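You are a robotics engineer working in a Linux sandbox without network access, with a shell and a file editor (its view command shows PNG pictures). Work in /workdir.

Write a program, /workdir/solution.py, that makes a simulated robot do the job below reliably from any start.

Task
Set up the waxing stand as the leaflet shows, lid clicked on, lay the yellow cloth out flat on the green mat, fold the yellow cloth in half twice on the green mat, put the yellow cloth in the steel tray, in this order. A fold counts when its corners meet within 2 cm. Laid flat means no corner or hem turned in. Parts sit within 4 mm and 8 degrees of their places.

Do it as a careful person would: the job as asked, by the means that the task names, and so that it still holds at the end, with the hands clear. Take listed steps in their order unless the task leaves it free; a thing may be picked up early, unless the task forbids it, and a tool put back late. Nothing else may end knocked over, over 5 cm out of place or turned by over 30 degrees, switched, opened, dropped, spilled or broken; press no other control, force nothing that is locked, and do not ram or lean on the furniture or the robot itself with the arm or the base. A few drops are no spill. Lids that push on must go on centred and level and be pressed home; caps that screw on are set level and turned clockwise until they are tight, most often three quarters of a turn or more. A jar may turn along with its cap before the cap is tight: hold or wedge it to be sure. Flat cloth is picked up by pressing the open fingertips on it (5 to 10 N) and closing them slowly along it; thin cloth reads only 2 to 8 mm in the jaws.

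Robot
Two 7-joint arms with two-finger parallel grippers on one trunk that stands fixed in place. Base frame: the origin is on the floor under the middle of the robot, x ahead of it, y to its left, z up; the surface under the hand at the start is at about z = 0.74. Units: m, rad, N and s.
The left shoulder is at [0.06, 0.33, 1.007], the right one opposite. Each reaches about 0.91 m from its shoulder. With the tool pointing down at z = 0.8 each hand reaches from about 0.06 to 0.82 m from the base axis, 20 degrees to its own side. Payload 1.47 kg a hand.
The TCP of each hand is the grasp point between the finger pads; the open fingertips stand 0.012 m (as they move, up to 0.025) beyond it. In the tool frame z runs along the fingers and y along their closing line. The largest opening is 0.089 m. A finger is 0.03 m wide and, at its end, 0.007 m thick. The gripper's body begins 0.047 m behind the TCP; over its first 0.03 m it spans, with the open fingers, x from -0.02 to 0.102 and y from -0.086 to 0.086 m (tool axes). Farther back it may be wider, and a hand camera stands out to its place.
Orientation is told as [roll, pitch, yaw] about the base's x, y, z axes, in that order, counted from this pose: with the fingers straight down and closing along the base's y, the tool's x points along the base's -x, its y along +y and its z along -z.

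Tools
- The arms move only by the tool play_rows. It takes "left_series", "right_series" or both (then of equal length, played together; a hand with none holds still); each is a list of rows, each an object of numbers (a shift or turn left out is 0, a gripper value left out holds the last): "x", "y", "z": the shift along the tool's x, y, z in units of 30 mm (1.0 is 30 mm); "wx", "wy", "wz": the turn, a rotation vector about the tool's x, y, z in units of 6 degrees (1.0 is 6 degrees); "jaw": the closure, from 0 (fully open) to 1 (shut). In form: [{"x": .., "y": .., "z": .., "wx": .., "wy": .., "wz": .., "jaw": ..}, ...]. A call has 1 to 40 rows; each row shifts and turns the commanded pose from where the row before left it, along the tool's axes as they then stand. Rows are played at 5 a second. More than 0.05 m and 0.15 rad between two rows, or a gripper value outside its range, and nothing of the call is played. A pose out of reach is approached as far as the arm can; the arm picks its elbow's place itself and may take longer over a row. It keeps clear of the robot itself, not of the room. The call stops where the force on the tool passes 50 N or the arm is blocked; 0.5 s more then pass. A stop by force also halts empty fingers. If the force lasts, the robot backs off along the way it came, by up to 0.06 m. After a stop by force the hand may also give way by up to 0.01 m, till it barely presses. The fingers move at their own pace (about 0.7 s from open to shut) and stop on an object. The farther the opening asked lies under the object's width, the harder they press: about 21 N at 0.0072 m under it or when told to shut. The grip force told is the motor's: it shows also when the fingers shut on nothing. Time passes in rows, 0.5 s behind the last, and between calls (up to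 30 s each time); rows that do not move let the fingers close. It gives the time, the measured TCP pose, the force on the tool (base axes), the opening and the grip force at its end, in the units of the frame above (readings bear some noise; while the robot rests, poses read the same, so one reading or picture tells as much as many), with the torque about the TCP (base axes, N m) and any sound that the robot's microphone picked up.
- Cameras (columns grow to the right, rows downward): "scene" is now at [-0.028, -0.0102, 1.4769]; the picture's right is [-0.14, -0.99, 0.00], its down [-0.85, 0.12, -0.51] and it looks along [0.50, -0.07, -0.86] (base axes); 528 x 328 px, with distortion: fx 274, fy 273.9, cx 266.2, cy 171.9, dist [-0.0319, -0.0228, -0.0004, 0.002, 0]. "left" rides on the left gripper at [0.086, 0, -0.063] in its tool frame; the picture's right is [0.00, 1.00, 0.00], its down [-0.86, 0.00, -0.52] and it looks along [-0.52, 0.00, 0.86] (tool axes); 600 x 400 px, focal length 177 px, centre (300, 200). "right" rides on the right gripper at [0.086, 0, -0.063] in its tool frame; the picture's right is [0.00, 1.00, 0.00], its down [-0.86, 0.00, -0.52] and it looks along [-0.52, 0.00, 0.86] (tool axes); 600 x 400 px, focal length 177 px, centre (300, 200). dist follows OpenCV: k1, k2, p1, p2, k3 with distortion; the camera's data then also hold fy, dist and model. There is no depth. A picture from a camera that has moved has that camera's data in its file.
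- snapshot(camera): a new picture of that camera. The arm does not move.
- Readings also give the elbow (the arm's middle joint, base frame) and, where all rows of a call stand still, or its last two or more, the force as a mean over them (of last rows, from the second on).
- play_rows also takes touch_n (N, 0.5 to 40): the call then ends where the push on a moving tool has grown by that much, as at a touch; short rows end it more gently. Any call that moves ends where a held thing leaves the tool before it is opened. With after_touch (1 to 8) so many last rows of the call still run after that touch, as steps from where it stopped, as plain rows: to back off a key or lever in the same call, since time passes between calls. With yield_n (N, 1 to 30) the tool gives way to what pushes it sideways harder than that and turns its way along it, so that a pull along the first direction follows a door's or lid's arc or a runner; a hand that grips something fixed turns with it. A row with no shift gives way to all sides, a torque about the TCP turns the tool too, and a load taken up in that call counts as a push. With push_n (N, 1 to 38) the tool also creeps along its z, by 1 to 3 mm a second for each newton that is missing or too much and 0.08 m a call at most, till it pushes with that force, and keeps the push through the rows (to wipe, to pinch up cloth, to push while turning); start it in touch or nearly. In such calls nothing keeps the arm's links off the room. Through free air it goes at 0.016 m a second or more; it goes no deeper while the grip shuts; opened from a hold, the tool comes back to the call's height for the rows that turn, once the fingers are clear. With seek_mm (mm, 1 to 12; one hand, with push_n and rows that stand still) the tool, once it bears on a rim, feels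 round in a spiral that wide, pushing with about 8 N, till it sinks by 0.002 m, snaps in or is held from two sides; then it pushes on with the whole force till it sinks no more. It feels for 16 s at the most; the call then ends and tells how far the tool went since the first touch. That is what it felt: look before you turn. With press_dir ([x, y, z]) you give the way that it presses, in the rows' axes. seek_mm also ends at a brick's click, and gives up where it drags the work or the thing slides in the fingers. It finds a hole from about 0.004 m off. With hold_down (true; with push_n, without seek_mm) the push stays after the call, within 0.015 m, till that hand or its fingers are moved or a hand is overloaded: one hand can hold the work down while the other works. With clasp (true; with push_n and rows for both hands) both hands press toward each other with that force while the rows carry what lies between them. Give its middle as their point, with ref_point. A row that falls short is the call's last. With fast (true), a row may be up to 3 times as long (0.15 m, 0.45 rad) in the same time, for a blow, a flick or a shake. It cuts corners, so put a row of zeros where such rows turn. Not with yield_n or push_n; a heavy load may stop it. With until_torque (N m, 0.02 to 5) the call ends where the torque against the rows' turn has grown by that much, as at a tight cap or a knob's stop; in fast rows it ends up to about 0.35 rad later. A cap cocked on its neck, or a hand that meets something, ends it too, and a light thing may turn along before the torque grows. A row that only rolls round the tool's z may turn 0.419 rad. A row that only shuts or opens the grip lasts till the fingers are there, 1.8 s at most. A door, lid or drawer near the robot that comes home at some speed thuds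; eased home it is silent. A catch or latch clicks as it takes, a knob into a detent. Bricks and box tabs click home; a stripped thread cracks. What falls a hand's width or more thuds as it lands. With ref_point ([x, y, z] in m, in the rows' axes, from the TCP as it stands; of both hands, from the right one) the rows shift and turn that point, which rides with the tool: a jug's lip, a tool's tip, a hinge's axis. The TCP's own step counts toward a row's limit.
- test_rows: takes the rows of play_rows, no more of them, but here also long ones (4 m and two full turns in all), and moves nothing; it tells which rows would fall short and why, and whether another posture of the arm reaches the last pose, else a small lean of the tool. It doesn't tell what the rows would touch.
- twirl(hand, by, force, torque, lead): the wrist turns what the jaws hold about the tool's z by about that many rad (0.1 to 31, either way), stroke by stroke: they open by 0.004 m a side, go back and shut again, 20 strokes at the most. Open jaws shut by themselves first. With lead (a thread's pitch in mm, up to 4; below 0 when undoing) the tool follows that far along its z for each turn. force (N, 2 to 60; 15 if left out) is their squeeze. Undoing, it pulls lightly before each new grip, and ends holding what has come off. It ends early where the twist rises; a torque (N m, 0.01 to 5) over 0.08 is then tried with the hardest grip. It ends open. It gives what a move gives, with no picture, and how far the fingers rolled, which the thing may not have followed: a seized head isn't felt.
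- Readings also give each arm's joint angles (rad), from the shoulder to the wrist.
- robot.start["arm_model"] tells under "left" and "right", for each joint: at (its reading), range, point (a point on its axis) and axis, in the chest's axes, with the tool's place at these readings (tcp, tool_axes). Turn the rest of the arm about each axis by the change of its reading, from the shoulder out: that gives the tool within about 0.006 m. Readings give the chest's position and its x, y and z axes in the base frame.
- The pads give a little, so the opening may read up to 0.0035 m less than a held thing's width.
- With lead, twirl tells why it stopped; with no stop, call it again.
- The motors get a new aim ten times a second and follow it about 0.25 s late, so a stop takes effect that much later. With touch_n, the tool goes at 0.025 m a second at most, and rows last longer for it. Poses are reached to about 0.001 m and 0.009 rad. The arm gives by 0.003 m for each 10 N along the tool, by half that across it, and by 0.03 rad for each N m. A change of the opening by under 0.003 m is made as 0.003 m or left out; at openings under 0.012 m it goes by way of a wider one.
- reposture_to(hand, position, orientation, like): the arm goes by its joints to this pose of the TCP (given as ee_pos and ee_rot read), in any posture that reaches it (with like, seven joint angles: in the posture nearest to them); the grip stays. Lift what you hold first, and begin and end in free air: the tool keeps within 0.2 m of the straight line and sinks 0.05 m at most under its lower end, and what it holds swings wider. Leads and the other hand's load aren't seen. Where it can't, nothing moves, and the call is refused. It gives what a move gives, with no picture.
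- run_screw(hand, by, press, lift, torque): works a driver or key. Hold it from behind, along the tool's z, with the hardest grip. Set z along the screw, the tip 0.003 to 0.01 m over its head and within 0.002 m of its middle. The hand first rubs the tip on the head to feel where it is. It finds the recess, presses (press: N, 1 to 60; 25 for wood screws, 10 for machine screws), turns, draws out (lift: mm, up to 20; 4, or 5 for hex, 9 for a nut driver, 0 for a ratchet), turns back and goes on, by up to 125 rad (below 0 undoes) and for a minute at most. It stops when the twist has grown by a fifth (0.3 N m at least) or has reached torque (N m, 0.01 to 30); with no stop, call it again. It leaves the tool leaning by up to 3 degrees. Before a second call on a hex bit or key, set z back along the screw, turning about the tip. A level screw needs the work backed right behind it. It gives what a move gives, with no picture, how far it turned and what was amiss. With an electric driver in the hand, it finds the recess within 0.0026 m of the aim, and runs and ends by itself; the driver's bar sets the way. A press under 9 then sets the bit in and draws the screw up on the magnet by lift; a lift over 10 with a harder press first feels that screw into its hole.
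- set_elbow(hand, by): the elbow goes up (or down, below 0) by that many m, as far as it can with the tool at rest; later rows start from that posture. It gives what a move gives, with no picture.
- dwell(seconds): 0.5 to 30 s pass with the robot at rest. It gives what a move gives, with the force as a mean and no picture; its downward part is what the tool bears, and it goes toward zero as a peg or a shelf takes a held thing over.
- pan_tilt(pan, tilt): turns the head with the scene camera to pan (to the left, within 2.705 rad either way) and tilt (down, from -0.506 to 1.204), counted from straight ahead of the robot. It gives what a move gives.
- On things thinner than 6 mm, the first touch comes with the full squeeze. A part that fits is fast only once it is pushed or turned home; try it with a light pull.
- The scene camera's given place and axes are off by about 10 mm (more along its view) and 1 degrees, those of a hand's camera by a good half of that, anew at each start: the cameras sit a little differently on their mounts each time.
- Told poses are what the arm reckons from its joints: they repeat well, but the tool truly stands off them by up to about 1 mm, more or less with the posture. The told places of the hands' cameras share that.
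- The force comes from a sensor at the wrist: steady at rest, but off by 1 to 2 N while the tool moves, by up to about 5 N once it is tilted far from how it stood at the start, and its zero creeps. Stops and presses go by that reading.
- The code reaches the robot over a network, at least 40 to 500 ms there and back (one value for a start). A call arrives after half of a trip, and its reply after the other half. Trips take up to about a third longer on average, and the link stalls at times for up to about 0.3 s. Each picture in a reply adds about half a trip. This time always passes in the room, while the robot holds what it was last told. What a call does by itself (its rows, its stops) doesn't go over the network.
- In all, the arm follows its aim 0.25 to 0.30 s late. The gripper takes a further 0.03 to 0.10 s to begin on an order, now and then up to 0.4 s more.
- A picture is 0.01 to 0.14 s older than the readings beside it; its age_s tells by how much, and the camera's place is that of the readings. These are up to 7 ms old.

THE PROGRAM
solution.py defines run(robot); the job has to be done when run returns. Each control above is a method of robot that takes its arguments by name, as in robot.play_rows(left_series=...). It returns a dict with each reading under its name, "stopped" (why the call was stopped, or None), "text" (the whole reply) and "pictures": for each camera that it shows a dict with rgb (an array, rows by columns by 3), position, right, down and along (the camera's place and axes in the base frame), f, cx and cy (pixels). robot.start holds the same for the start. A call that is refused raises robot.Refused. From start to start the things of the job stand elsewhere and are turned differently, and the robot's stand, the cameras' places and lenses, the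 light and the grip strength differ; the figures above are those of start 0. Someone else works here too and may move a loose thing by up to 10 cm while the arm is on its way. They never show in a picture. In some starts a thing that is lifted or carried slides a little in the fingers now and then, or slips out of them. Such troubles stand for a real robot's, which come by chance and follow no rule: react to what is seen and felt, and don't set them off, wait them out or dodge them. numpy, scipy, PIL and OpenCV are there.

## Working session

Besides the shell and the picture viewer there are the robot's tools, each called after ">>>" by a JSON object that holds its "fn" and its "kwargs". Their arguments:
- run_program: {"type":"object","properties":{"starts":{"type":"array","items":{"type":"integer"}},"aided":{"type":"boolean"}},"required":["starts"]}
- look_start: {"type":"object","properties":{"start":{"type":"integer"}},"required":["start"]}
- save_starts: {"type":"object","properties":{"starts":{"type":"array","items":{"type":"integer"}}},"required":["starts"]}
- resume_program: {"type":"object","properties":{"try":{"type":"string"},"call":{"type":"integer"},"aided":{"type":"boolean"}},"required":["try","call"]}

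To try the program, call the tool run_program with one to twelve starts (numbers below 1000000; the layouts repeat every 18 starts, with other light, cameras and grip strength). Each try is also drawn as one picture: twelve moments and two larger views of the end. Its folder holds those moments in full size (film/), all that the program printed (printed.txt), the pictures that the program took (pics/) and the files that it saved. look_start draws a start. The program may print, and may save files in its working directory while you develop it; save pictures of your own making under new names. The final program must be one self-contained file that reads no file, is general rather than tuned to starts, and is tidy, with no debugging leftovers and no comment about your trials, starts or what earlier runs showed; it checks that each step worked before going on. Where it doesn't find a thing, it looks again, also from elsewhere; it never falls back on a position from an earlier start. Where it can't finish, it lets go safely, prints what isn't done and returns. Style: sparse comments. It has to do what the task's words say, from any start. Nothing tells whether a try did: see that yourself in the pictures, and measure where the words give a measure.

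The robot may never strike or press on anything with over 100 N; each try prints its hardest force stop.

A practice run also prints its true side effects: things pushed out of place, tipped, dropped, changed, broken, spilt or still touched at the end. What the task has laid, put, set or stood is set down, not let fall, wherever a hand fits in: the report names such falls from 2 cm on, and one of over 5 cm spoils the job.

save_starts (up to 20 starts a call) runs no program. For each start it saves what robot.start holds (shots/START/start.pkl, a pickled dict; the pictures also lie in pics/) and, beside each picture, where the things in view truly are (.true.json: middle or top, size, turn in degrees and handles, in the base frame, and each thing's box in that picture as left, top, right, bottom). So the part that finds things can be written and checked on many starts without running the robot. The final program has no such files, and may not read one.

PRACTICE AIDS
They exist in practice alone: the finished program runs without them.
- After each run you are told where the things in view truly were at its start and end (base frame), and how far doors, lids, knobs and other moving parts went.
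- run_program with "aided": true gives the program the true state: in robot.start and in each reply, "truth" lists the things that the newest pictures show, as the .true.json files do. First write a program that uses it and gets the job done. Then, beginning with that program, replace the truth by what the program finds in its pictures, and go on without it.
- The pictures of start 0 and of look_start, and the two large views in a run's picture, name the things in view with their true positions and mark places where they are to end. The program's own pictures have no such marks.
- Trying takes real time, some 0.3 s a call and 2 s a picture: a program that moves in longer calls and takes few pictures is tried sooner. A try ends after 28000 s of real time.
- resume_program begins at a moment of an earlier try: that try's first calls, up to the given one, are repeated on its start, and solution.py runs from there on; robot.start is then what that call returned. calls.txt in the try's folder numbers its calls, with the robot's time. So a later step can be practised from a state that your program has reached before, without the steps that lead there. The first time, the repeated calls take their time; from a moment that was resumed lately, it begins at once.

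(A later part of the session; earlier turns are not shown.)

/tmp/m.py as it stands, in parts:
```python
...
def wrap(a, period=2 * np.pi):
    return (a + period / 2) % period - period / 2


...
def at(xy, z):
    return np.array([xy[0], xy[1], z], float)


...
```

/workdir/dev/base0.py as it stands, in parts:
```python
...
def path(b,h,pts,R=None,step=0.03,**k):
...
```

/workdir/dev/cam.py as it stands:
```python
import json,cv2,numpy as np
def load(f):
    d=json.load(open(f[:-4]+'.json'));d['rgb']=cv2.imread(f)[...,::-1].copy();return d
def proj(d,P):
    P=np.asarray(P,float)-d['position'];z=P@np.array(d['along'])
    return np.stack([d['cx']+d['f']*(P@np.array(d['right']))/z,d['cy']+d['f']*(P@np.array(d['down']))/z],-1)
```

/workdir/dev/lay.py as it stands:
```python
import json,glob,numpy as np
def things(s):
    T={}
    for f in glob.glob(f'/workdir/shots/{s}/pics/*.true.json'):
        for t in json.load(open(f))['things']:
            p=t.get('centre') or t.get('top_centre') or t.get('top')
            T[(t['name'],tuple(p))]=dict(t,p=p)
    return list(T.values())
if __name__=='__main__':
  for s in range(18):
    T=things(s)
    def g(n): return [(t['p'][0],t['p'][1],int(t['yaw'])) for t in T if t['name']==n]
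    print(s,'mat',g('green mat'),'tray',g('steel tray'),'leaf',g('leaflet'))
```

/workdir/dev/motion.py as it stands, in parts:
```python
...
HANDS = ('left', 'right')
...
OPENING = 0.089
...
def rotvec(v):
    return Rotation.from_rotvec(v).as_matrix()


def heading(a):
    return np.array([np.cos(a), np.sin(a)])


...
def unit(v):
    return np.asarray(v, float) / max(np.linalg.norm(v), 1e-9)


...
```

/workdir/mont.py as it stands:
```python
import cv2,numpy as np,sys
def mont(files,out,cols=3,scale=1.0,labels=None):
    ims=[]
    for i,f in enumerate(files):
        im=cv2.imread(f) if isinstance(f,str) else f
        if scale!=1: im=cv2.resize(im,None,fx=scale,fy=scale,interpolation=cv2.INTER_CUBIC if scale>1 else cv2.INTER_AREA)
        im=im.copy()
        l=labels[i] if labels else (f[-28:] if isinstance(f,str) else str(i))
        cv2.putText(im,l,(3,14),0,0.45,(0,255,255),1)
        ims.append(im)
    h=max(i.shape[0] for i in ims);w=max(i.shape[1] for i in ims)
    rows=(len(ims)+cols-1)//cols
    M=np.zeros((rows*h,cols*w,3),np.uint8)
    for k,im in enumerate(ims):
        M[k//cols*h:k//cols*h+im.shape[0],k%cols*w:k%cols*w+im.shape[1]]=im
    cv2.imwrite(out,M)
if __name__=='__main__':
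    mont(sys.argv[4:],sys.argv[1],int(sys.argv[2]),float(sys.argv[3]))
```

View /workdir/v/a.png

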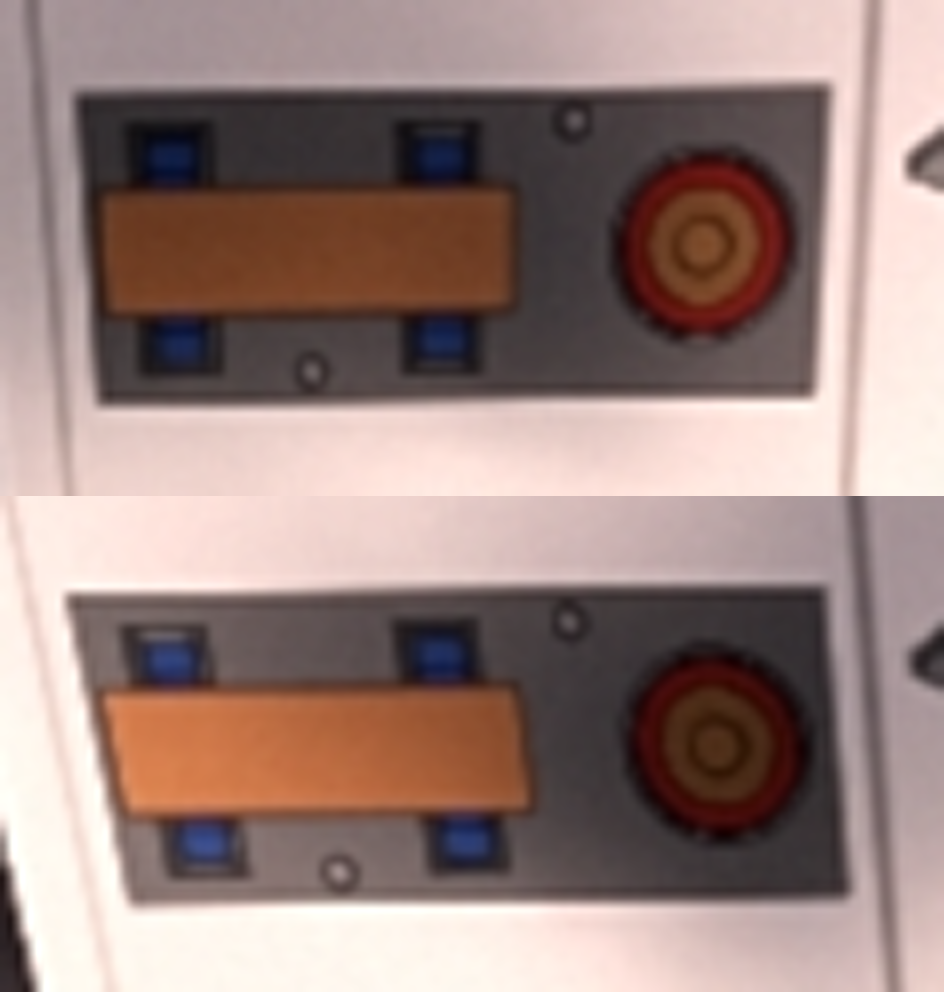

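```bash
cd /workdir; cat runs/029_start0/pics/023_left.json; echo; cat runs/029_start0/pics/002_scene.json; echo; python3 - <<'E'
import pickle
d=pickle.load(open('shots/0/start.pkl','rb'))
print(d.keys()); print({k:(v if k!='rgb' else v.shape) for k,v in d['pictures']['scene'].items()})
print({k:(v if k!='rgb' else v.shape) for k,v in d['pictures']['left'].items()})
print(d['arm_model']['left'])
E
head -20 runs/029_start0/calls.txt | cut -c1-200
python3 mont.py v/a.png 3 0.8 runs/029_start{0,9,17}/pics/002_scene.png $(ls runs/029_start0/pics/*_right.png | sed -n '2,7p')
```

```text
{"position": [0.5025, -0.0552, 1.0404], "right": [0.0029, -1.0, -0.0008], "down": [-0.8568, -0.0029, 0.5156], "along": [-0.5156, -0.0008, -0.8569], "f": 176.8, "cx": 300.0, "cy": 200.0, "age_s": 0.028}
{"position": [-0.0281, -0.0103, 1.4769], "right": [-0.1365, -0.9906, 0.0], "down": [-0.8549, 0.1178, -0.5052], "along": [0.5005, -0.0689, -0.863], "f": 274.0, "cx": 266.2, "cy": 171.9, "fy": 273.9, "dist": [-0.0319, -0.0228, -0.0004, 0.002, 0], "model": "radial", "age_s": 0.028}
dict_keys(['stopped', 'text', 'clock', 'left_ee_pos', 'left_ee_rot', 'left_force', 'left_torque', 'left_gripper_width', 'left_finger_force', 'left_joint angles', 'left_elbow', 'right_ee_pos', 'right_ee_rot', 'right_force', 'right_torque', 'right_gripper_width', 'right_finger_force', 'right_joint angles', 'right_elbow', 'chest position', 'chest axes', 'head pan, tilt', 'pictures', 'arm_model'])
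{'position': array([-0.028 , -0.0102,  1.4769]), 'right': array([-0.1366, -0.9906,  0.    ]), 'down': array([-0.8549,  0.1179, -0.5052]), 'along': array([ 0.5004, -0.069 , -0.863 ]), 'f': 274.0, 'cx': 266.2, 'cy': 171.9, 'fy': 273.9, 'dist': array([-0.0319, -0.0228, -0.0004,  0.002 ,  0.    ]), 'model': 'radial', 'age_s': 0.046, 'rgb': (328, 528, 3)}
{'position': array([0.3421, 0.1754, 1.074 ]), 'right': array([0.0016, 1.    , 0.0014]), 'down': array([ 0.8567, -0.0021,  0.5159]), 'along': array([ 5.159e-01,  3.000e-04, -8.567e-01]), 'f': 176.8, 'cx': 300.0, 'cy': 200.0, 'age_s': 0.046, 'rgb': (400, 600, 3)}
{'at': [0.67963, -0.27122, -0.25395, 2.18568, -0.07278, 1.21999, -2.68327], 'range': [[-3.05433, 3.05433], [-2.02458, 2.05949], [-3.05433, 3.05433], [-0.05236, 3.15905], [-3.05433, 3.05433], [-1.65806, 3.10669], [-3.05433, 3.05433]], 'point': [[0.06, 0.33, 0.0], [0.06, 0.33, 0.0], [-0.0011, 0.3793, 0.2823], [0.0453, 0.3588, 0.2959], [0.3599, 0.2094, 0.2507], [0.3599, 0.2094, 0.2507], [0.428, 0.1758, 0.1536]], 'axis': [[0.0, 0.0, -1.0], [0.6285, 0.7778, 0.0], [0.2084, -0.1684, -0.9634], [0.4201, 0.905, -0.0673], [-0.8417, 0.4163, 0.344], [0.4436, 0.8962, 0.0009], [-0.0001, -0.001, 1.0]], 'slides': [False, False, False, False, False, False, False], 'tcp': [0.428, 0.176, 0.0038], 'tool_axes': [[-1.0, 0.0012, -0.0001], [0.0012, 1.0, 0.001], [0.0001, 0.001, -1.0]]}
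1 4.2 s play_rows
2 4.4 s snapshot
3 7.9 s play_rows
4 8.0 s snapshot
5 9.7 s play_rows
6 9.8 s snapshot
7 13.4 s play_rows
8 13.5 s snapshot
9 15.2 s play_rows
10 15.4 s snapshot
11 18.7 s play_rows
12 18.9 s snapshot
13 21.8 s play_rows
14 21.9 s snapshot
15 25.4 s play_rows
16 25.6 s snapshot
17 27.1 s play_rows
18 30.8 s play_rows
19 30.9 s snapshot
20 32.6 s play_rows
```

View /workdir/v/a.png

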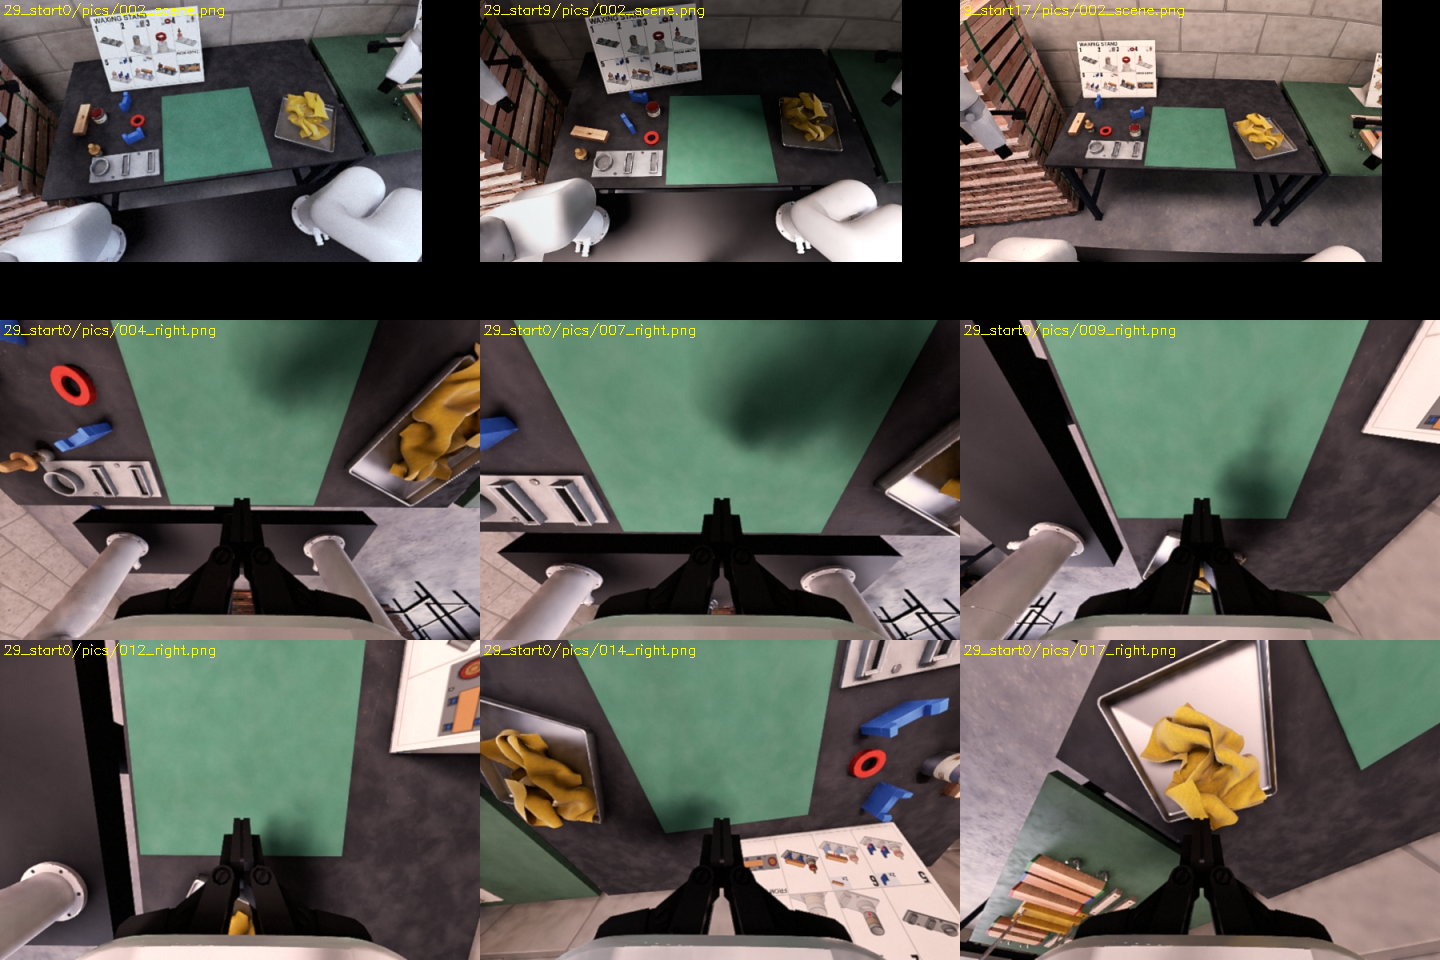

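```bash
cd /workdir; cat > dev/vision.py <<'E'


TABLE = 0.74
MAT_TOP = 0.743
MAT_SIDE = 0.39


def turned(points, yaw):
    points = np.asarray(points, float)
    R = rotvec([0, 0, yaw])
    return points @ R.T if points.shape[-1] == 3 else points @ R[:2, :2].T


def placed(points, place):
    """Points of a model that stands at place: x, y and yaw."""
    points = turned(points, place[2])
    points[..., :2] += place[:2]
    return points


def level(xy, z):
    xy = np.asarray(xy, float)
    return np.concatenate([xy, np.full(xy.shape[:-1] + (1,), z)], -1)


def rectangle(length, width):
    return np.array([[1, -1], [1, 1], [-1, 1], [-1, -1]]) * [length / 2, width / 2]


def circle(radius, n=24):
    return radius * heading(np.arange(n) * 2 * np.pi / n).T


def along_outline(corners, spacing, margin=0.0):
    """Points on the sides of a polygon, and the way of the side at each."""
    points, ways = [], []
    for a, b in zip(corners, np.roll(corners, -1, 0)):
        length = np.linalg.norm(b - a)
        n = max(1, int((length - 2 * margin) / spacing))
        for s in margin + (np.arange(n) + 0.5) / n * (length - 2 * margin):
            points.append(a + s * unit(b - a))
            ways.append(unit(b - a))
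    return np.array(points), np.array(ways)


def sample(image, px):
    return ndimage.map_coordinates(image, [px[..., 1], px[..., 0]], order=1, mode='nearest')


def fingertip(width):
    """How far the fingertips stand beyond the TCP."""
    return 0.012 + 0.013 * np.sqrt(max(0.0, 1 - (width / OPENING) ** 2))


class View:
    """A picture with its camera; mount is the camera's turn and shift from where it is told to be."""

    def __init__(self, picture, mount=np.zeros(6)):
        self.rgb = np.asarray(picture['rgb'], np.float32)
        self.told = np.array(picture['position']), np.array([picture[k] for k in ('right', 'down', 'along')])
        self.focal = np.array([picture['f'], picture.get('fy', picture['f'])])
        self.centre = np.array([picture['cx'], picture['cy']]) - 0.5
        self.dist = np.array(picture.get('dist', np.zeros(5)), float)
        self.clear = np.ones(self.rgb.shape[:2], np.uint8)
        self.set_mount(mount)

    def set_mount(self, mount):
        position, axes = self.told
        self.position, self.axes = position + mount[3:] @ axes, rotvec(mount[:3]) @ axes

    def distort(self, u):
        k1, k2, p1, p2, k3 = self.dist
        x, y = u[..., 0], u[..., 1]
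        r = np.minimum(x * x + y * y, 2.0)
        scale = 1 + r * (k1 + r * (k2 + r * k3))
        return np.stack([x * scale + 2 * p1 * x * y + p2 * (r + 2 * x * x),
                         y * scale + 2 * p2 * x * y + p1 * (r + 2 * y * y)], -1)

    def project(self, points):
        c = (np.asarray(points) - self.position) @ self.axes.T
        return self.distort(c[..., :2] / np.maximum(c[..., 2:], 1e-3)) * self.focal + self.centre

    def rays(self, px):
        seen = (np.asarray(px, float) - self.centre) / self.focal
        u = seen.copy()
        for _ in range(8 if self.dist.any() else 0):
            u += seen - self.distort(u)
        return level(u, 1.0) @ self.axes

    def on_level(self, px, z):
        rays = self.rays(px)
        return self.position[:2] + rays[..., :2] * (z - self.position[2]) / np.minimum(rays[..., 2:], -1e-3)

    def shows(self, px):
        rows, columns = self.clear.shape
        i = np.rint(np.clip(px, -1, 1e4)).astype(int)
        inside = (i[..., 0] > 0) & (i[..., 0] < columns - 1) & (i[..., 1] > 0) & (i[..., 1] < rows - 1)
        return inside & (self.clear[np.clip(i[..., 1], 0, rows - 1), np.clip(i[..., 0], 0, columns - 1)] > 0)

    def hide(self, points, margin=4):
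        hull = cv2.convexHull(np.rint(np.clip(self.project(points), -5000, 5000)).astype(np.int32))
        cv2.fillConvexPoly(self.clear, hull, 0)
        cv2.polylines(self.clear, [hull], True, 0, 2 * margin)

    def edges(self, image, points, ways, reach, least):
        """Where the image falls most steeply across each piece of an outline that runs anticlockwise from above."""
        px = self.project(points)
        way = self.project(points + 0.001 * ways) - px
        normal = way[:, ::-1] * [-1, 1] / np.linalg.norm(way, axis=1, keepdims=True)
        offsets = np.arange(-reach - 1, reach + 1.1, 0.5)
        lines = px[:, None] + offsets[:, None] * normal[:, None]
        fall = -ndimage.gaussian_filter1d(sample(image, lines), 1.6, axis=1, order=1, mode='nearest') * 2
        best = np.clip(fall.argmax(1), 1, len(offsets) - 2)
        a, b, c = (fall[np.arange(len(px)), best + k] for k in (-1, 0, 1))
        shift = offsets[best] + 0.25 * np.clip((a - c) / np.minimum(a - 2 * b + c, -1e-9), -2, 2)
        found = px + shift[:, None] * normal
        good = (b > least) & (np.abs(shift) < reach) & self.shows(found + 3 * normal) & self.shows(found - 3 * normal)
        return good, found, normal
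E
cat > dev/t_cal.py <<'E'
import sys,glob,json
exec(open('/workdir/dev/motion.py').read()+open('/workdir/dev/vision.py').read())
sys.path.insert(0,'/workdir/dev')
from cam import load
from lay import things
def green(v):
    r,g,b=np.moveaxis(v.rgb,-1,0)
    return g-(r+b)/2
def calibrate(views,mat,bias=True,fs=False):
    pts,ways=along_outline(level(rectangle(MAT_SIDE,MAT_SIDE),MAT_TOP),0.006,0.012)
    x=np.r_[np.zeros(6),mat,0,0]
    f0=views[0].focal.copy()
    def setx(x):
        for v in views: v.set_mount(x[:6]);v.focal=f0*(1+x[10]*fs)
    for reach,kind in((25,0),(8,0),(3,1),(2,1)):
        setx(x);obs=[]
        for v in views:
            im=v.rgb[...,1] if kind else green(v)
            g,e,n=v.edges(im,placed(pts,x[6:9]),turned(ways,x[8]),reach,3)
            inn=sample(green(v),e-3*n);out=sample(green(v),e+3*n)
            g&=(inn-out>6)&(sample(v.rgb[...,1],e+3*n)<0.8*sample(v.rgb[...,1],e-3*n))
            obs.append((g,e[g],n[g]))
        def res(x):
            setx(x)
            return np.concatenate([((v.project(placed(pts[g],x[6:9]))-e)*n).sum(1)+x[9]*bias for v,(g,e,n) in zip(views,obs)]+[x[:3]/0.02,x[3:6]/0.01,[x[9],x[10]*10]])
        s=least_squares(res,x,loss='cauchy',f_scale=reach/6,x_scale=np.r_[[0.01]*3,[0.005]*5,0.01,0.3,0.01]);x=s.x
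    setx(x)
    return x,np.median(abs(s.fun)),len(s.fun)
if __name__=='__main__':
  np.set_printoptions(precision=2,suppress=True,linewidth=200)
  for s in (0,5,9,12,13,17):
    m=[t['p'] for t in things(s) if t['name']=='green mat'][0]
    for h in HANDS:
        fs=sorted(glob.glob(f'/workdir/runs/029_start{s}/pics/*_{h}.png'))[1:6]
        for sel,b,f in (([0,1,2,3,4],1,1),([0,1,2,3,4],1,0),([0,1,2,3,4],0,0),([0,2,4],0,0)):
            views=[View(load(fs[i])) for i in sel]
            x,r,n=calibrate(views,[m[0]+0.01,m[1]-0.008,0.02],b,f)
            print(s,h,'rot',np.degrees(x[:3]),'sh',x[3:6]*1000,'mat',(x[6:8]-m[:2])*1000,'%.2f'%np.degrees(x[8]),'bias %.2f f %.4f res %.3f n %d'%(x[9],x[10],r,n))
E
python3 dev/t_cal.py
```

```text
0 left rot [-0.09  0.15 -1.14] sh [-0.01 -0.97 -0.79] mat [-0.8  -0.76] -0.35 bias -0.07 f -0.0000 res 0.092 n 767
0 left rot [-0.09  0.15 -1.14] sh [-0.01 -0.97 -0.79] mat [-0.8  -0.76] -0.35 bias -0.07 f 0.0000 res 0.092 n 767
0 left rot [-0.07  0.14 -1.14] sh [-0.03 -0.99 -0.92] mat [-0.81 -0.76] -0.35 bias 0.00 f 0.0000 res 0.088 n 768
0 left rot [-0.07 -0.36 -0.15] sh [-0.77 -0.7  -0.87] mat [-0.45 -0.68] 0.76 bias 0.00 f 0.0000 res 0.071 n 457
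0 right rot [-0.24  0.32  0.49] sh [-0.53  3.79  1.95] mat [-0.97 -1.22] 0.42 bias 0.03 f -0.0003 res 0.104 n 755
0 right rot [-0.24  0.32  0.49] sh [-0.53  3.76  1.89] mat [-0.97 -1.22] 0.42 bias 0.02 f 0.0000 res 0.104 n 755
0 right rot [-0.24  0.32  0.49] sh [-0.53  3.76  1.92] mat [-0.96 -1.21] 0.42 bias 0.00 f 0.0000 res 0.102 n 755
0 right rot [-0.26  0.39  0.26] sh [-0.69  4.17  2.2 ] mat [-0.81 -1.35] 0.19 bias 0.00 f 0.0000 res 0.073 n 447
5 left rot [-0.52 -0.02  0.34] sh [ 2.83  1.36 -5.86] mat [-1.47  0.03] -0.30 bias 0.05 f -0.0011 res 0.117 n 723
5 left rot [-0.51 -0.01  0.34] sh [ 2.84  1.23 -6.07] mat [-1.46  0.03] -0.31 bias -0.00 f 0.0000 res 0.117 n 723
5 left rot [-0.51 -0.01  0.34] sh [ 2.84  1.23 -6.07] mat [-1.46  0.03] -0.30 bias 0.00 f 0.0000 res 0.117 n 723
5 left rot [-0.5   0.19  0.13] sh [ 3.86  1.12 -6.09] mat [-1.63  0.22] -0.59 bias 0.00 f 0.0000 res 0.081 n 455
5 right rot [-0.12  0.67 -0.13] sh [-4.7  -6.11  5.21] mat [-0.58  0.54] -0.11 bias -0.19 f 0.0035 res 0.092 n 726
5 right rot [-0.16  0.67 -0.14] sh [-4.76 -5.69  5.82] mat [-0.6   0.53] -0.12 bias 0.00 f 0.0000 res 0.090 n 726
5 right rot [-0.16  0.67 -0.14] sh [-4.76 -5.69  5.83] mat [-0.6   0.53] -0.12 bias 0.00 f 0.0000 res 0.090 n 726
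5 right rot [-0.17  0.61  0.03] sh [-4.76 -5.47  5.93] mat [-0.62  0.48] 0.07 bias 0.00 f 0.0000 res 0.080 n 466
9 left rot [-0.49 -0.06  0.81] sh [ 0.76  7.48 -7.06] mat [-0.39 -0.21] -0.05 bias 0.11 f 0.0025 res 0.081 n 809
9 left rot [-0.52 -0.06  0.81] sh [ 0.79  7.78 -6.59] mat [-0.4 -0.2] -0.05 bias 0.24 f 0.0000 res 0.085 n 809
9 left rot [-0.57 -0.07  0.81] sh [ 0.74  7.79 -6.11] mat [-0.39 -0.21] -0.06 bias 0.00 f 0.0000 res 0.102 n 809
9 left rot [-0.6   0.75 -0.63] sh [ 2.27  8.01 -5.97] mat [-0.64 -0.19] -1.71 bias 0.00 f 0.0000 res 0.086 n 497
9 right rot [-0.33  0.16  0.27] sh [-3.12  2.55 -0.91] mat [-0.09 -0.57] -0.21 bias 0.73 f -0.0079 res 0.125 n 808
9 right rot [-0.25  0.18  0.33] sh [-2.8   1.67 -2.31] mat [-0.02 -0.57] -0.17 bias 0.31 f 0.0000 res 0.125 n 808
9 right rot [-0.32  0.17  0.34] sh [-2.86  1.73 -1.71] mat [-0.04 -0.53] -0.16 bias 0.00 f 0.0000 res 0.137 n 808
9 right rot [-0.33 -1.16  2.82] sh [-4.91  1.77 -1.62] mat [-0.42 -0.52] 2.66 bias 0.00 f 0.0000 res 0.108 n 497
12 left rot [0.3  0.33 0.47] sh [1.51 3.04 6.88] mat [-0.2   0.36] -0.06 bias -0.11 f 0.0000 res 0.086 n 690
12 left rot [0.3  0.33 0.47] sh [1.51 3.04 6.88] mat [-0.2   0.36] -0.06 bias -0.11 f 0.0000 res 0.087 n 690
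12 left rot [0.32 0.34 0.47] sh [1.56 3.04 6.68] mat [-0.21  0.36] -0.06 bias 0.00 f 0.0000 res 0.080 n 691
12 left rot [0.29 0.58 0.11] sh [2.21 3.29 6.75] mat [-0.33  0.45] -0.49 bias 0.00 f 0.0000 res 0.061 n 435
12 right rot [-0.3   0.31 -0.06] sh [ 2.13 -3.56  3.18] mat [ 1.09 -0.18] 0.44 bias -0.10 f 0.0010 res 0.098 n 725
12 right rot [-0.31  0.31 -0.06] sh [ 2.14 -3.44  3.36] mat [ 1.09 -0.18] 0.44 bias -0.04 f 0.0000 res 0.094 n 724
12 right rot [-0.3   0.31 -0.07] sh [ 2.12 -3.44  3.28] mat [ 1.08 -0.18] 0.43 bias 0.00 f 0.0000 res 0.097 n 724
12 right rot [-0.34 -0.03  0.26] sh [ 0.67 -3.05  3.56] mat [ 1.02 -0.26] 0.88 bias 0.00 f 0.0000 res 0.095 n 461
13 left rot [-0.31 -0.13  0.6 ] sh [ 2.47 -4.94  1.58] mat [ 0.25 -1.14] 0.20 bias 0.04 f -0.0002 res 0.094 n 831
13 left rot [-0.3  -0.13  0.6 ] sh [ 2.47 -4.97  1.54] mat [ 0.25 -1.14] 0.20 bias 0.03 f 0.0000 res 0.094 n 831
13 left rot [-0.31 -0.13  0.6 ] sh [ 2.45 -4.96  1.6 ] mat [ 0.25 -1.14] 0.20 bias 0.00 f 0.0000 res 0.098 n 831
13 left rot [-0.34  0.74 -1.03] sh [ 3.91 -4.62  1.78] mat [-0.03 -1.05] -1.65 bias 0.00 f 0.0000 res 0.088 n 517
13 right rot [-0.35 -0.18 -0.55] sh [-4.25  0.25 -9.32] mat [-1.17 -0.62] -0.06 bias 0.04 f 0.0005 res 0.078 n 823
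13 right rot [-0.35 -0.18 -0.56] sh [-4.25  0.31 -9.23] mat [-1.17 -0.62] -0.06 bias 0.07 f 0.0000 res 0.078 n 823
13 right rot [-0.37 -0.18 -0.55] sh [-4.23  0.32 -9.08] mat [-1.16 -0.62] -0.06 bias 0.00 f 0.0000 res 0.081 n 823
13 right rot [-0.4  -0.73  0.41] sh [-5.42  0.52 -8.92] mat [-1.29 -0.65] 1.07 bias 0.00 f 0.0000 res 0.061 n 508
17 left rot [-0.23  0.46 -0.48] sh [-3.59 -0.61 -4.62] mat [-0.37  0.2 ] -0.13 bias -0.20 f 0.0019 res 0.108 n 789
17 left rot [-0.25  0.46 -0.49] sh [-3.6  -0.42 -4.22] mat [-0.35  0.16] -0.14 bias -0.14 f 0.0000 res 0.099 n 788
17 left rot [-0.22  0.49 -0.51] sh [-3.45 -0.5  -4.51] mat [-0.31  0.1 ] -0.17 bias 0.00 f 0.0000 res 0.093 n 789
17 left rot [-0.23  0.27 -0.09] sh [-3.96 -0.3  -4.4 ] mat [0.25 0.68] 0.29 bias 0.00 f 0.0000 res 0.076 n 531
17 right rot [0.57 0.56 0.34] sh [ 2.52 -2.44  6.61] mat [0.52 0.66] -0.06 bias 0.27 f -0.0033 res 0.091 n 756
17 right rot [0.61 0.56 0.32] sh [ 2.5  -2.73  6.03] mat [0.51 0.63] -0.08 bias 0.12 f 0.0000 res 0.083 n 756
17 right rot [0.58 0.58 0.32] sh [ 2.6  -2.66  6.28] mat [0.5  0.61] -0.09 bias 0.00 f 0.0000 res 0.083 n 756
17 right rot [0.53 0.35 0.71] sh [ 1.93 -2.55  6.29] mat [0.14 0.81] 0.36 bias 0.00 f 0.0000 res 0.072 n 498
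```

```bash
cd /workdir; cat > dev/cal29.py <<'E'
exec(open('/workdir/dev/t_cal.py').read().split("if __name__")[0])
import pickle,os
def mounts():
    if os.path.exists('/workdir/dev/mounts.pkl'): return pickle.load(open('/workdir/dev/mounts.pkl','rb'))
    M={}
    for s in (0,5,9,12,13,17):
        m=[t['p'] for t in things(s) if t['name']=='green mat'][0]
        for h in HANDS:
            fs=sorted(glob.glob(f'/workdir/runs/029_start{s}/pics/*_{h}.png'))[1:]
            fs=fs[:5]+fs[5:7]
            M[s,h]=calibrate([View(load(f)) for f in fs],[m[0],m[1],0],0,0)[0]
            print(s,h,np.degrees(M[s,h][[0,1,2,8]]).round(2),(M[s,h][3:6]*1000).round(1),((M[s,h][6:8]-m[:2])*1000).round(1))
    pickle.dump(M,open('/workdir/dev/mounts.pkl','wb'));return M
M=mounts()
def views29(s,h):
    return [View(load(f),M[s,h][:6]) for f in sorted(glob.glob(f'/workdir/runs/029_start{s}/pics/*_{h}.png'))[1:]]
def ortho(v,c,size,z,res):
    u=np.arange(-size[0]/2,size[0]/2,res);w=np.arange(-size[1]/2,size[1]/2,res)
    X,Y=np.meshgrid(c[0]-u,c[1]-w,indexing='ij')
    px=v.project(np.stack([X,Y,X*0+z],-1)).astype(np.float32)
    return cv2.remap(v.rgb,px[...,0],px[...,1],cv2.INTER_CUBIC).clip(0,255).astype(np.uint8)[...,::-1]
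E
python3 - <<'E'
exec(open('/workdir/dev/cal29.py').read())
V=views29(0,'left')
ims=[ortho(V[i],(0.32,0.285),(0.13,0.30),0.746,0.0003) for i in (7,9,10)]
cv2.imwrite('/workdir/v/a.png',np.vstack(ims))
E
```

```text
0 left [-0.09  0.15 -0.85 -0.05] [ 0.8 -0.7 -0.8] [-0.9 -0.7]
0 right [-0.28  0.52  0.01 -0.1 ] [-0.5  4.4  2.4] [-1.1 -1.2]
5 left [-0.53  0.06  0.56 -0.11] [ 4.   1.6 -5.8] [-1.6 -0. ]
5 right [-0.16  0.7  -0.01 -0.02] [-4.1 -5.6  5.9] [-0.5  0.5]
9 left [-0.58 -0.07  0.75 -0.1 ] [ 0.5  7.9 -6.1] [-0.4 -0.2]
9 right [-0.35  0.11  0.52  0.05] [-2.7  2.2 -1.4] [ 0.1 -0.5]
12 left [ 0.32  0.41  0.52 -0.02] [2.2 3.2 6.8] [-0.3  0.3]
12 right [-0.33  0.35 -0.34  0.16] [ 1.6 -3.1  3.5] [ 0.9 -0.2]
13 left [-0.31 -0.1   0.53  0.12] [ 2.5 -4.9  1.6] [ 0.3 -1.2]
13 right [-0.39 -0.18 -0.47  0.03] [-4.   0.6 -8.9] [-1.1 -0.6]
17 left [-0.23  0.51 -0.44 -0.11] [-3.1 -0.4 -4.5] [-0.3  0.1]
17 right [0.56 0.53 0.39 0.01] [ 2.4 -2.5  6.4] [0.5 0.7]
```

View /workdir/v/a.png

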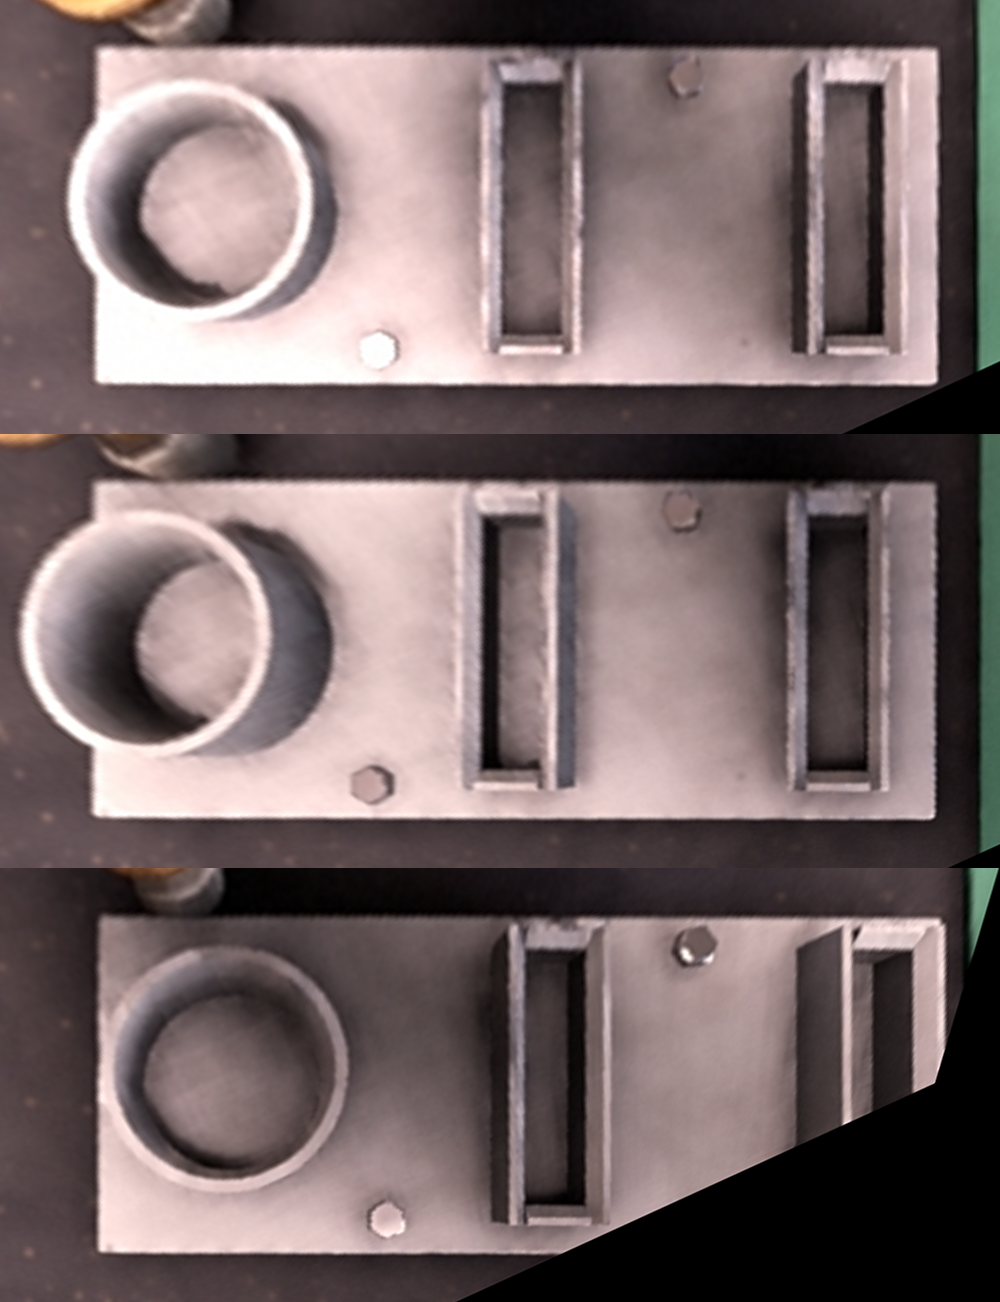

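```bash
cd /workdir; python3 - <<'E'
exec(open('/workdir/dev/cal29.py').read())
np.set_printoptions(precision=4,suppress=True,linewidth=200)
V=views29(0,'left')
def tri(obs):
    A=[];B=[]
    for i,(c,r) in obs.items():
        p=np.array([0.32+0.065-r*0.0003,0.285+0.15-c*0.0003,0.746]);d=unit(p-V[i].position);Q=np.eye(3)-np.outer(d,d);A.append(Q);B.append(Q@p)
    return np.linalg.lstsq(np.vstack(A),np.concatenate(B),rcond=None)[0]
print('ring top',tri({7:(192,200),9:(146,199),10:(229,200)}))
print('corner',tri({7:(96,47),9:(93,47),10:(98,48)}),tri({7:(937,47),9:(934,48),10:(944,49)}))
print('slot1 top corner',tri({7:(484,60),9:(458,56),10:(510,57)}))
print('slot2 top corner',tri({7:(808,60),9:(786,56),10:(840,57)}))
print([V[i].position for i in (7,9,10)])
ims=[]
T=[t for t in things(0)]
for s in (0,12):
  V=views29(s,'left');T=things(s)
  for n in ('wax pot','felt dauber','billet rest','sample billet','pot lid'):
    t=[t for t in T if t['name']==n][0];c=np.array(t['p'])
    sc=[]
    for v in V:
        px=v.project(c);d=np.linalg.norm(c-v.position)
        if 40<px[0]<560 and 40<px[1]<215: sc.append((d,v,px))
    sc.sort(key=lambda a:a[0])
    for d,v,px in sc[:2]:
        k=int(176*0.055/d*(1.5 if 'sample' in n else 1))
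        im=cv2.getRectSubPix(v.rgb,(2*k,2*k),tuple(map(float,px)))
        ims.append(cv2.resize(im,(280,280),interpolation=cv2.INTER_CUBIC).clip(0,255).astype(np.uint8)[...,::-1])
ims=ims[0:10:2]+ims[1:10:2]+ims[10::2]+ims[11::2]
cv2.imwrite('/workdir/v/a.png',np.vstack([np.hstack(ims[i:i+5]) for i in range(0,20,5)]))
E
```

```text
ring top [0.3201 0.3638 0.7691]
corner [0.3701 0.4051 0.7475] [0.369  0.1557 0.7493]
slot1 top corner [0.3606 0.2881 0.7612]
slot2 top corner [0.3603 0.1989 0.7619]
[array([0.2846, 0.2652, 0.9402]), array([0.29  , 0.1975, 0.909 ]), array([0.2884, 0.3484, 0.9087])]
```

View /workdir/v/a.png

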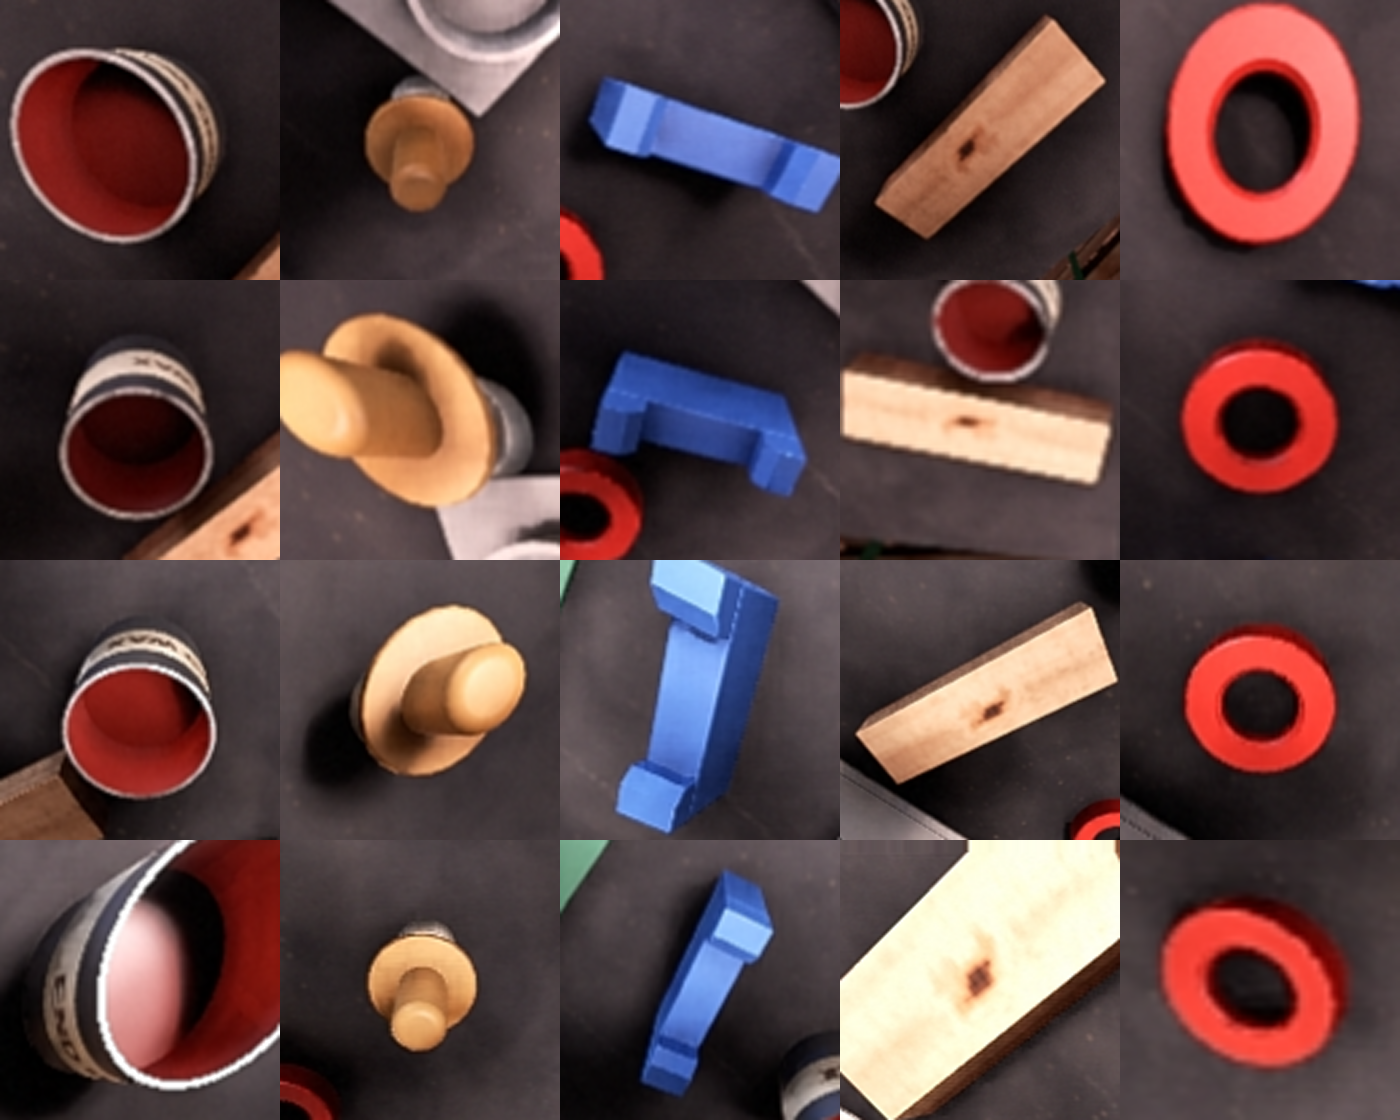

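```bash
cd /workdir; cat >> dev/vision.py <<'E'

    def tone(self, name):
        """How much each pixel has of a colour, on a log scale, so that shade matters little."""
        r, g, b = np.moveaxis(np.log(self.rgb + 12), -1, 0)
        return {'bright': lambda: r,
                'green': lambda: g - r,
                'blue': lambda: b - r,
                'red': lambda: r - g - np.abs(g - b),
                'orange': lambda: np.minimum(r - b, 2.5 * (g - b))}[name]()


class Plan:
    """A grid over a part of the table, on which pictures are laid out as seen from straight above."""

    def __init__(self, low, high, cell):
        self.cell = cell
        self.xy = np.stack(np.meshgrid(*(np.arange(a, b, cell) for a, b in zip(low, high)), indexing='ij'), -1)

    def of(self, view, image, z):
        px = view.project(level(self.xy, z)).astype(np.float32)
        laid = cv2.remap(image, px[..., 0], px[..., 1], cv2.INTER_LINEAR)
        return np.where(view.shows(px), laid, np.nan)


class Shape:
    """The outline of a thing's top, and the colour in which it stands out."""

    def __init__(self, outline, z, tone, contrast, solid_from=None):
        self.outline, self.z, self.tone, self.contrast = outline, z, tone, contrast
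        self.round = len(outline) > 4
        self.levels = [z] if solid_from is None else [solid_from, (solid_from + z) / 2, z]
        self.points, self.ways = along_outline(level(outline, z), 0.004, 0 if self.round else 0.003)
        self.outward = self.ways[:, 1::-1] * [1, -1]
        self.side = np.rint(np.arctan2(self.outward[:, 1], self.outward[:, 0]) / (np.pi / 2)).astype(int) % 4

    def search(self, views, low, high, count=1, cell=0.002):
        """The best places of the outline, judged by its weakest side."""
        reach = np.linalg.norm(self.outline, axis=1).max() + 5 * cell
        plan = Plan(np.subtract(low, reach), np.add(high, reach), cell)
        laid = np.array([np.min([plan.of(v, v.tone(self.tone), z) for z in self.levels], 0) for v in views])
        seen = np.isfinite(laid).sum(0)
        image = cv2.blur((np.nansum(laid, 0) / np.maximum(seen, 1)).astype(np.float32), (2, 2), anchor=(0, 0))
        image = cv2.blur(image, (2, 2), anchor=(1, 1))
        known = (cv2.erode(np.uint8(seen > 0), np.ones((3, 3))) > 0).astype(np.float32)
        half = int(reach / cell)
        best, turn = np.full(image.shape, -9.0), np.zeros(image.shape)
        for yaw in [0.0] if self.round else np.arange(0, np.pi, 2 * cell / reach):
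            sides = []
            for side in range(4):
                means = []
                for offset in (-0.004, 0.004):
                    points = (self.points[:, :2] + offset * self.outward)[self.side == side]
                    kernel = np.zeros((2 * half + 1,) * 2, np.float32)
                    np.add.at(kernel, tuple(np.rint(turned(points, yaw) / cell).astype(int).T + half), 1 / len(points))
                    share = cv2.filter2D(known, -1, kernel)
                    means.append(np.where(share > 0.4, cv2.filter2D(image * known, -1, kernel) / (share + 1e-6), np.nan))
                sides.append(np.nan_to_num(means[0] - means[1]))
            score = np.min(sides, 0)
            turn[score > best] = yaw
            best = np.maximum(best, score)
        best[np.any((plan.xy < low) | (plan.xy > high), -1)] = -9
        found = []
        for _ in range(count):
            i = np.unravel_index(best.argmax(), best.shape)
            found.append((np.r_[plan.xy[i], turn[i]], best[i]))
            best[np.linalg.norm(plan.xy - plan.xy[i], axis=-1) < 0.03] = -9
        return found

    def fit(self, views, place, reaches=(6, 3, 2)):
        """Refines a place on the edges in the pictures; gives it and the share of the outline that bears it out."""
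        place = np.array(place, float)
        images = [np.exp(v.tone(self.tone) / 2) if self.tone == 'bright' else v.tone(self.tone) for v in views]
        for reach in reaches:
            points, ways = placed(self.points, place), turned(self.ways, place[2])
            seen = [v.edges(image, points, ways, reach, self.contrast / 6) for v, image in zip(views, images)]

            def misfit(p):
                moved = placed(self.points, p)
                off = [np.sum((v.project(moved[good]) - found[good]) * normal[good], 1)
                       for v, (good, found, normal) in zip(views, seen)]
                return np.concatenate(off + [(p - place) * [20, 20, 1]])

            result = least_squares(misfit, place, loss='cauchy', f_scale=reach / 4, x_scale=[0.002, 0.002, 0.03])
            place = result.x
        shown = sum(v.shows(v.project(points)).sum() for v in views)
        return place, np.sum(np.abs(result.fun[:-3]) < 1.5) / max(shown, 0.5 * len(points))
E
cat > dev/t_parts.py <<'E'
exec(open('/workdir/dev/cal29.py').read())
import time
np.set_printoptions(precision=1,suppress=True,linewidth=200)
S={'wax pot':Shape(circle(0.0235),0.798,'red',0.4),'pot lid':Shape(circle(0.028),0.756,'red',0.4,0.742),
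 'felt dauber':Shape(circle(0.02),0.783,'orange',0.3),'billet rest':Shape(rectangle(0.016,0.07),0.789,'blue',0.3,0.743),
 'sample billet':Shape(rectangle(0.14,0.04),0.764,'bright',0.3),'plate':Shape(rectangle(0.25,0.1),0.748,'bright',0.3)}
def hidehand(v):
    cv2.fillPoly(v.clear,[np.array([[270,205],[330,205],[350,280],[480,340],[480,400],[120,400],[120,340],[250,280]])],0)
if __name__=='__main__':
 for s in (0,5,12,17):
  V=views29(s,'left');T=things(s);m=M[s,'left'][6:8]
  for v in V: hidehand(v)
  for n,sh in S.items():
    t0=time.time();F=sh.search(V[5:7],m+[-0.2,-0.1],m+[0.33,0.7],4);dt=time.time()-t0
    tr=[t for t in T if t['name']==n]
    out=[]
    for p,sc in F:
        if tr:
            t=min(tr,key=lambda t:np.linalg.norm(t['p'][:2]-p[:2]));e=(p[:2]-t['p'][:2])*1000
            out.append('%.2f %s %d'%(sc,e if np.linalg.norm(e)<15 else '-',0 if sh.round else np.degrees(wrap(p[2]-np.radians(t['yaw']),np.pi))))
        else: out.append('%.2f %s %d'%(sc,(p[:2]-m)*1000,np.degrees(p[2])))
    print(s,n,'%.1fs'%dt,' | '.join(out))
E
python3 dev/t_parts.py
```

```text
0 wax pot 0.1s 0.71 [-0.4 -1.2] 0 | 0.41 - 0 | 0.08 - 0 | 0.08 - 0
0 pot lid 0.2s 0.72 [-1.9 -0.7] 0 | 0.24 - 0 | 0.11 - 0 | 0.10 - 0
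0 felt dauber 0.1s 0.41 [1.1 0.3] 0 | 0.36 - 0 | 0.29 - 0 | 0.23 - 0
0 billet rest 4.2s 0.59 [ 0.2 -2.6] -6 | 0.48 [0.2 1.4] 6 | 0.26 - -36 | 0.20 - 73
0 sample billet 7.3s 0.84 [-0.7 -1.5] 0 | 0.36 - 35 | 0.26 - 71 | 0.24 - 43
0 plate 12.3s 0.76 [-116.6  335.4] 88 | 0.21 [-24.6 263.4] 3 | 0.19 [-132.6  373.4] 64 | 0.17 [ 77.4 431.4] 77
5 wax pot 0.1s 0.81 [-1.1 -1.5] 0 | 0.27 - 0 | 0.15 - 0 | 0.08 - 0
5 pot lid 0.2s 0.58 [-0.6 -1. ] 0 | 0.28 - 0 | 0.17 - 0 | 0.11 - 0
5 felt dauber 0.1s 0.61 [-2.6 -0. ] 0 | 0.34 - 0 | 0.23 - 0 | 0.17 - 0
5 billet rest 4.0s 0.54 [-2.5 -1.9] -1 | 0.50 [ 0.5 -3.9] 0 | 0.17 - 13 | 0.17 - 13
5 sample billet 7.2s 0.86 [-0.4 -1.8] 1 | 0.28 - 17 | 0.27 - -87 | 0.23 - 78
5 plate 12.6s 1.00 [-114.6  335.4] 88 | 0.21 [-82.6 363.4] 68 | 0.16 [-188.6  225.4] 39 | 0.16 [211.4 573.4] 172
12 wax pot 0.1s 0.73 [-0.8  1.8] 0 | 0.43 - 0 | 0.14 - 0 | 0.07 - 0
12 pot lid 0.2s 0.61 [-1.3  0.3] 0 | 0.36 - 0 | 0.13 - 0 | 0.08 - 0
12 felt dauber 0.1s 0.34 [ 3.7 10.3] 0 | 0.28 - 0 | 0.15 - 0 | 0.14 - 0
12 billet rest 4.2s 0.44 [-1.2  3.4] 0 | 0.40 [0.8 4.4] 2 | 0.24 - 69 | 0.19 - 69
12 sample billet 7.1s 1.13 [-1.1  1.5] 1 | 0.25 - 15 | 0.25 - -3 | 0.23 - 79
12 plate 12.7s 0.82 [-114.6  335.4] 90 | 0.21 [-186.6  335.4] 36 | 0.19 [-168.6  311.4] 22 | 0.16 [299.4 229.4] 110
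17 wax pot 0.1s 0.69 [-1.8 -0.4] 0 | 0.29 - 0 | 0.08 - 0 | 0.07 - 0
17 pot lid 0.2s 0.68 [0.7 0.1] 0 | 0.42 - 0 | 0.09 - 0 | 0.08 - 0
17 felt dauber 0.1s 0.39 [5.7 9.1] 0 | 0.12 - 0 | 0.12 - 0 | 0.12 - 0
17 billet rest 4.1s 0.56 [-1.2 -0.8] -8 | 0.50 [ 0.8 -1.8] 2 | 0.19 - 72 | 0.16 - 72
17 sample billet 7.0s 0.88 [1.9 0.3] 0 | 0.38 - 39 | 0.34 - 28 | 0.29 - 86
17 plate 12.8s 1.12 [-114.6  335.4] 88 | 0.18 [ 43.4 499.4] 74 | 0.17 [ -0.6 509.4] 72 | 0.17 [-42.6 409.4] 44
```

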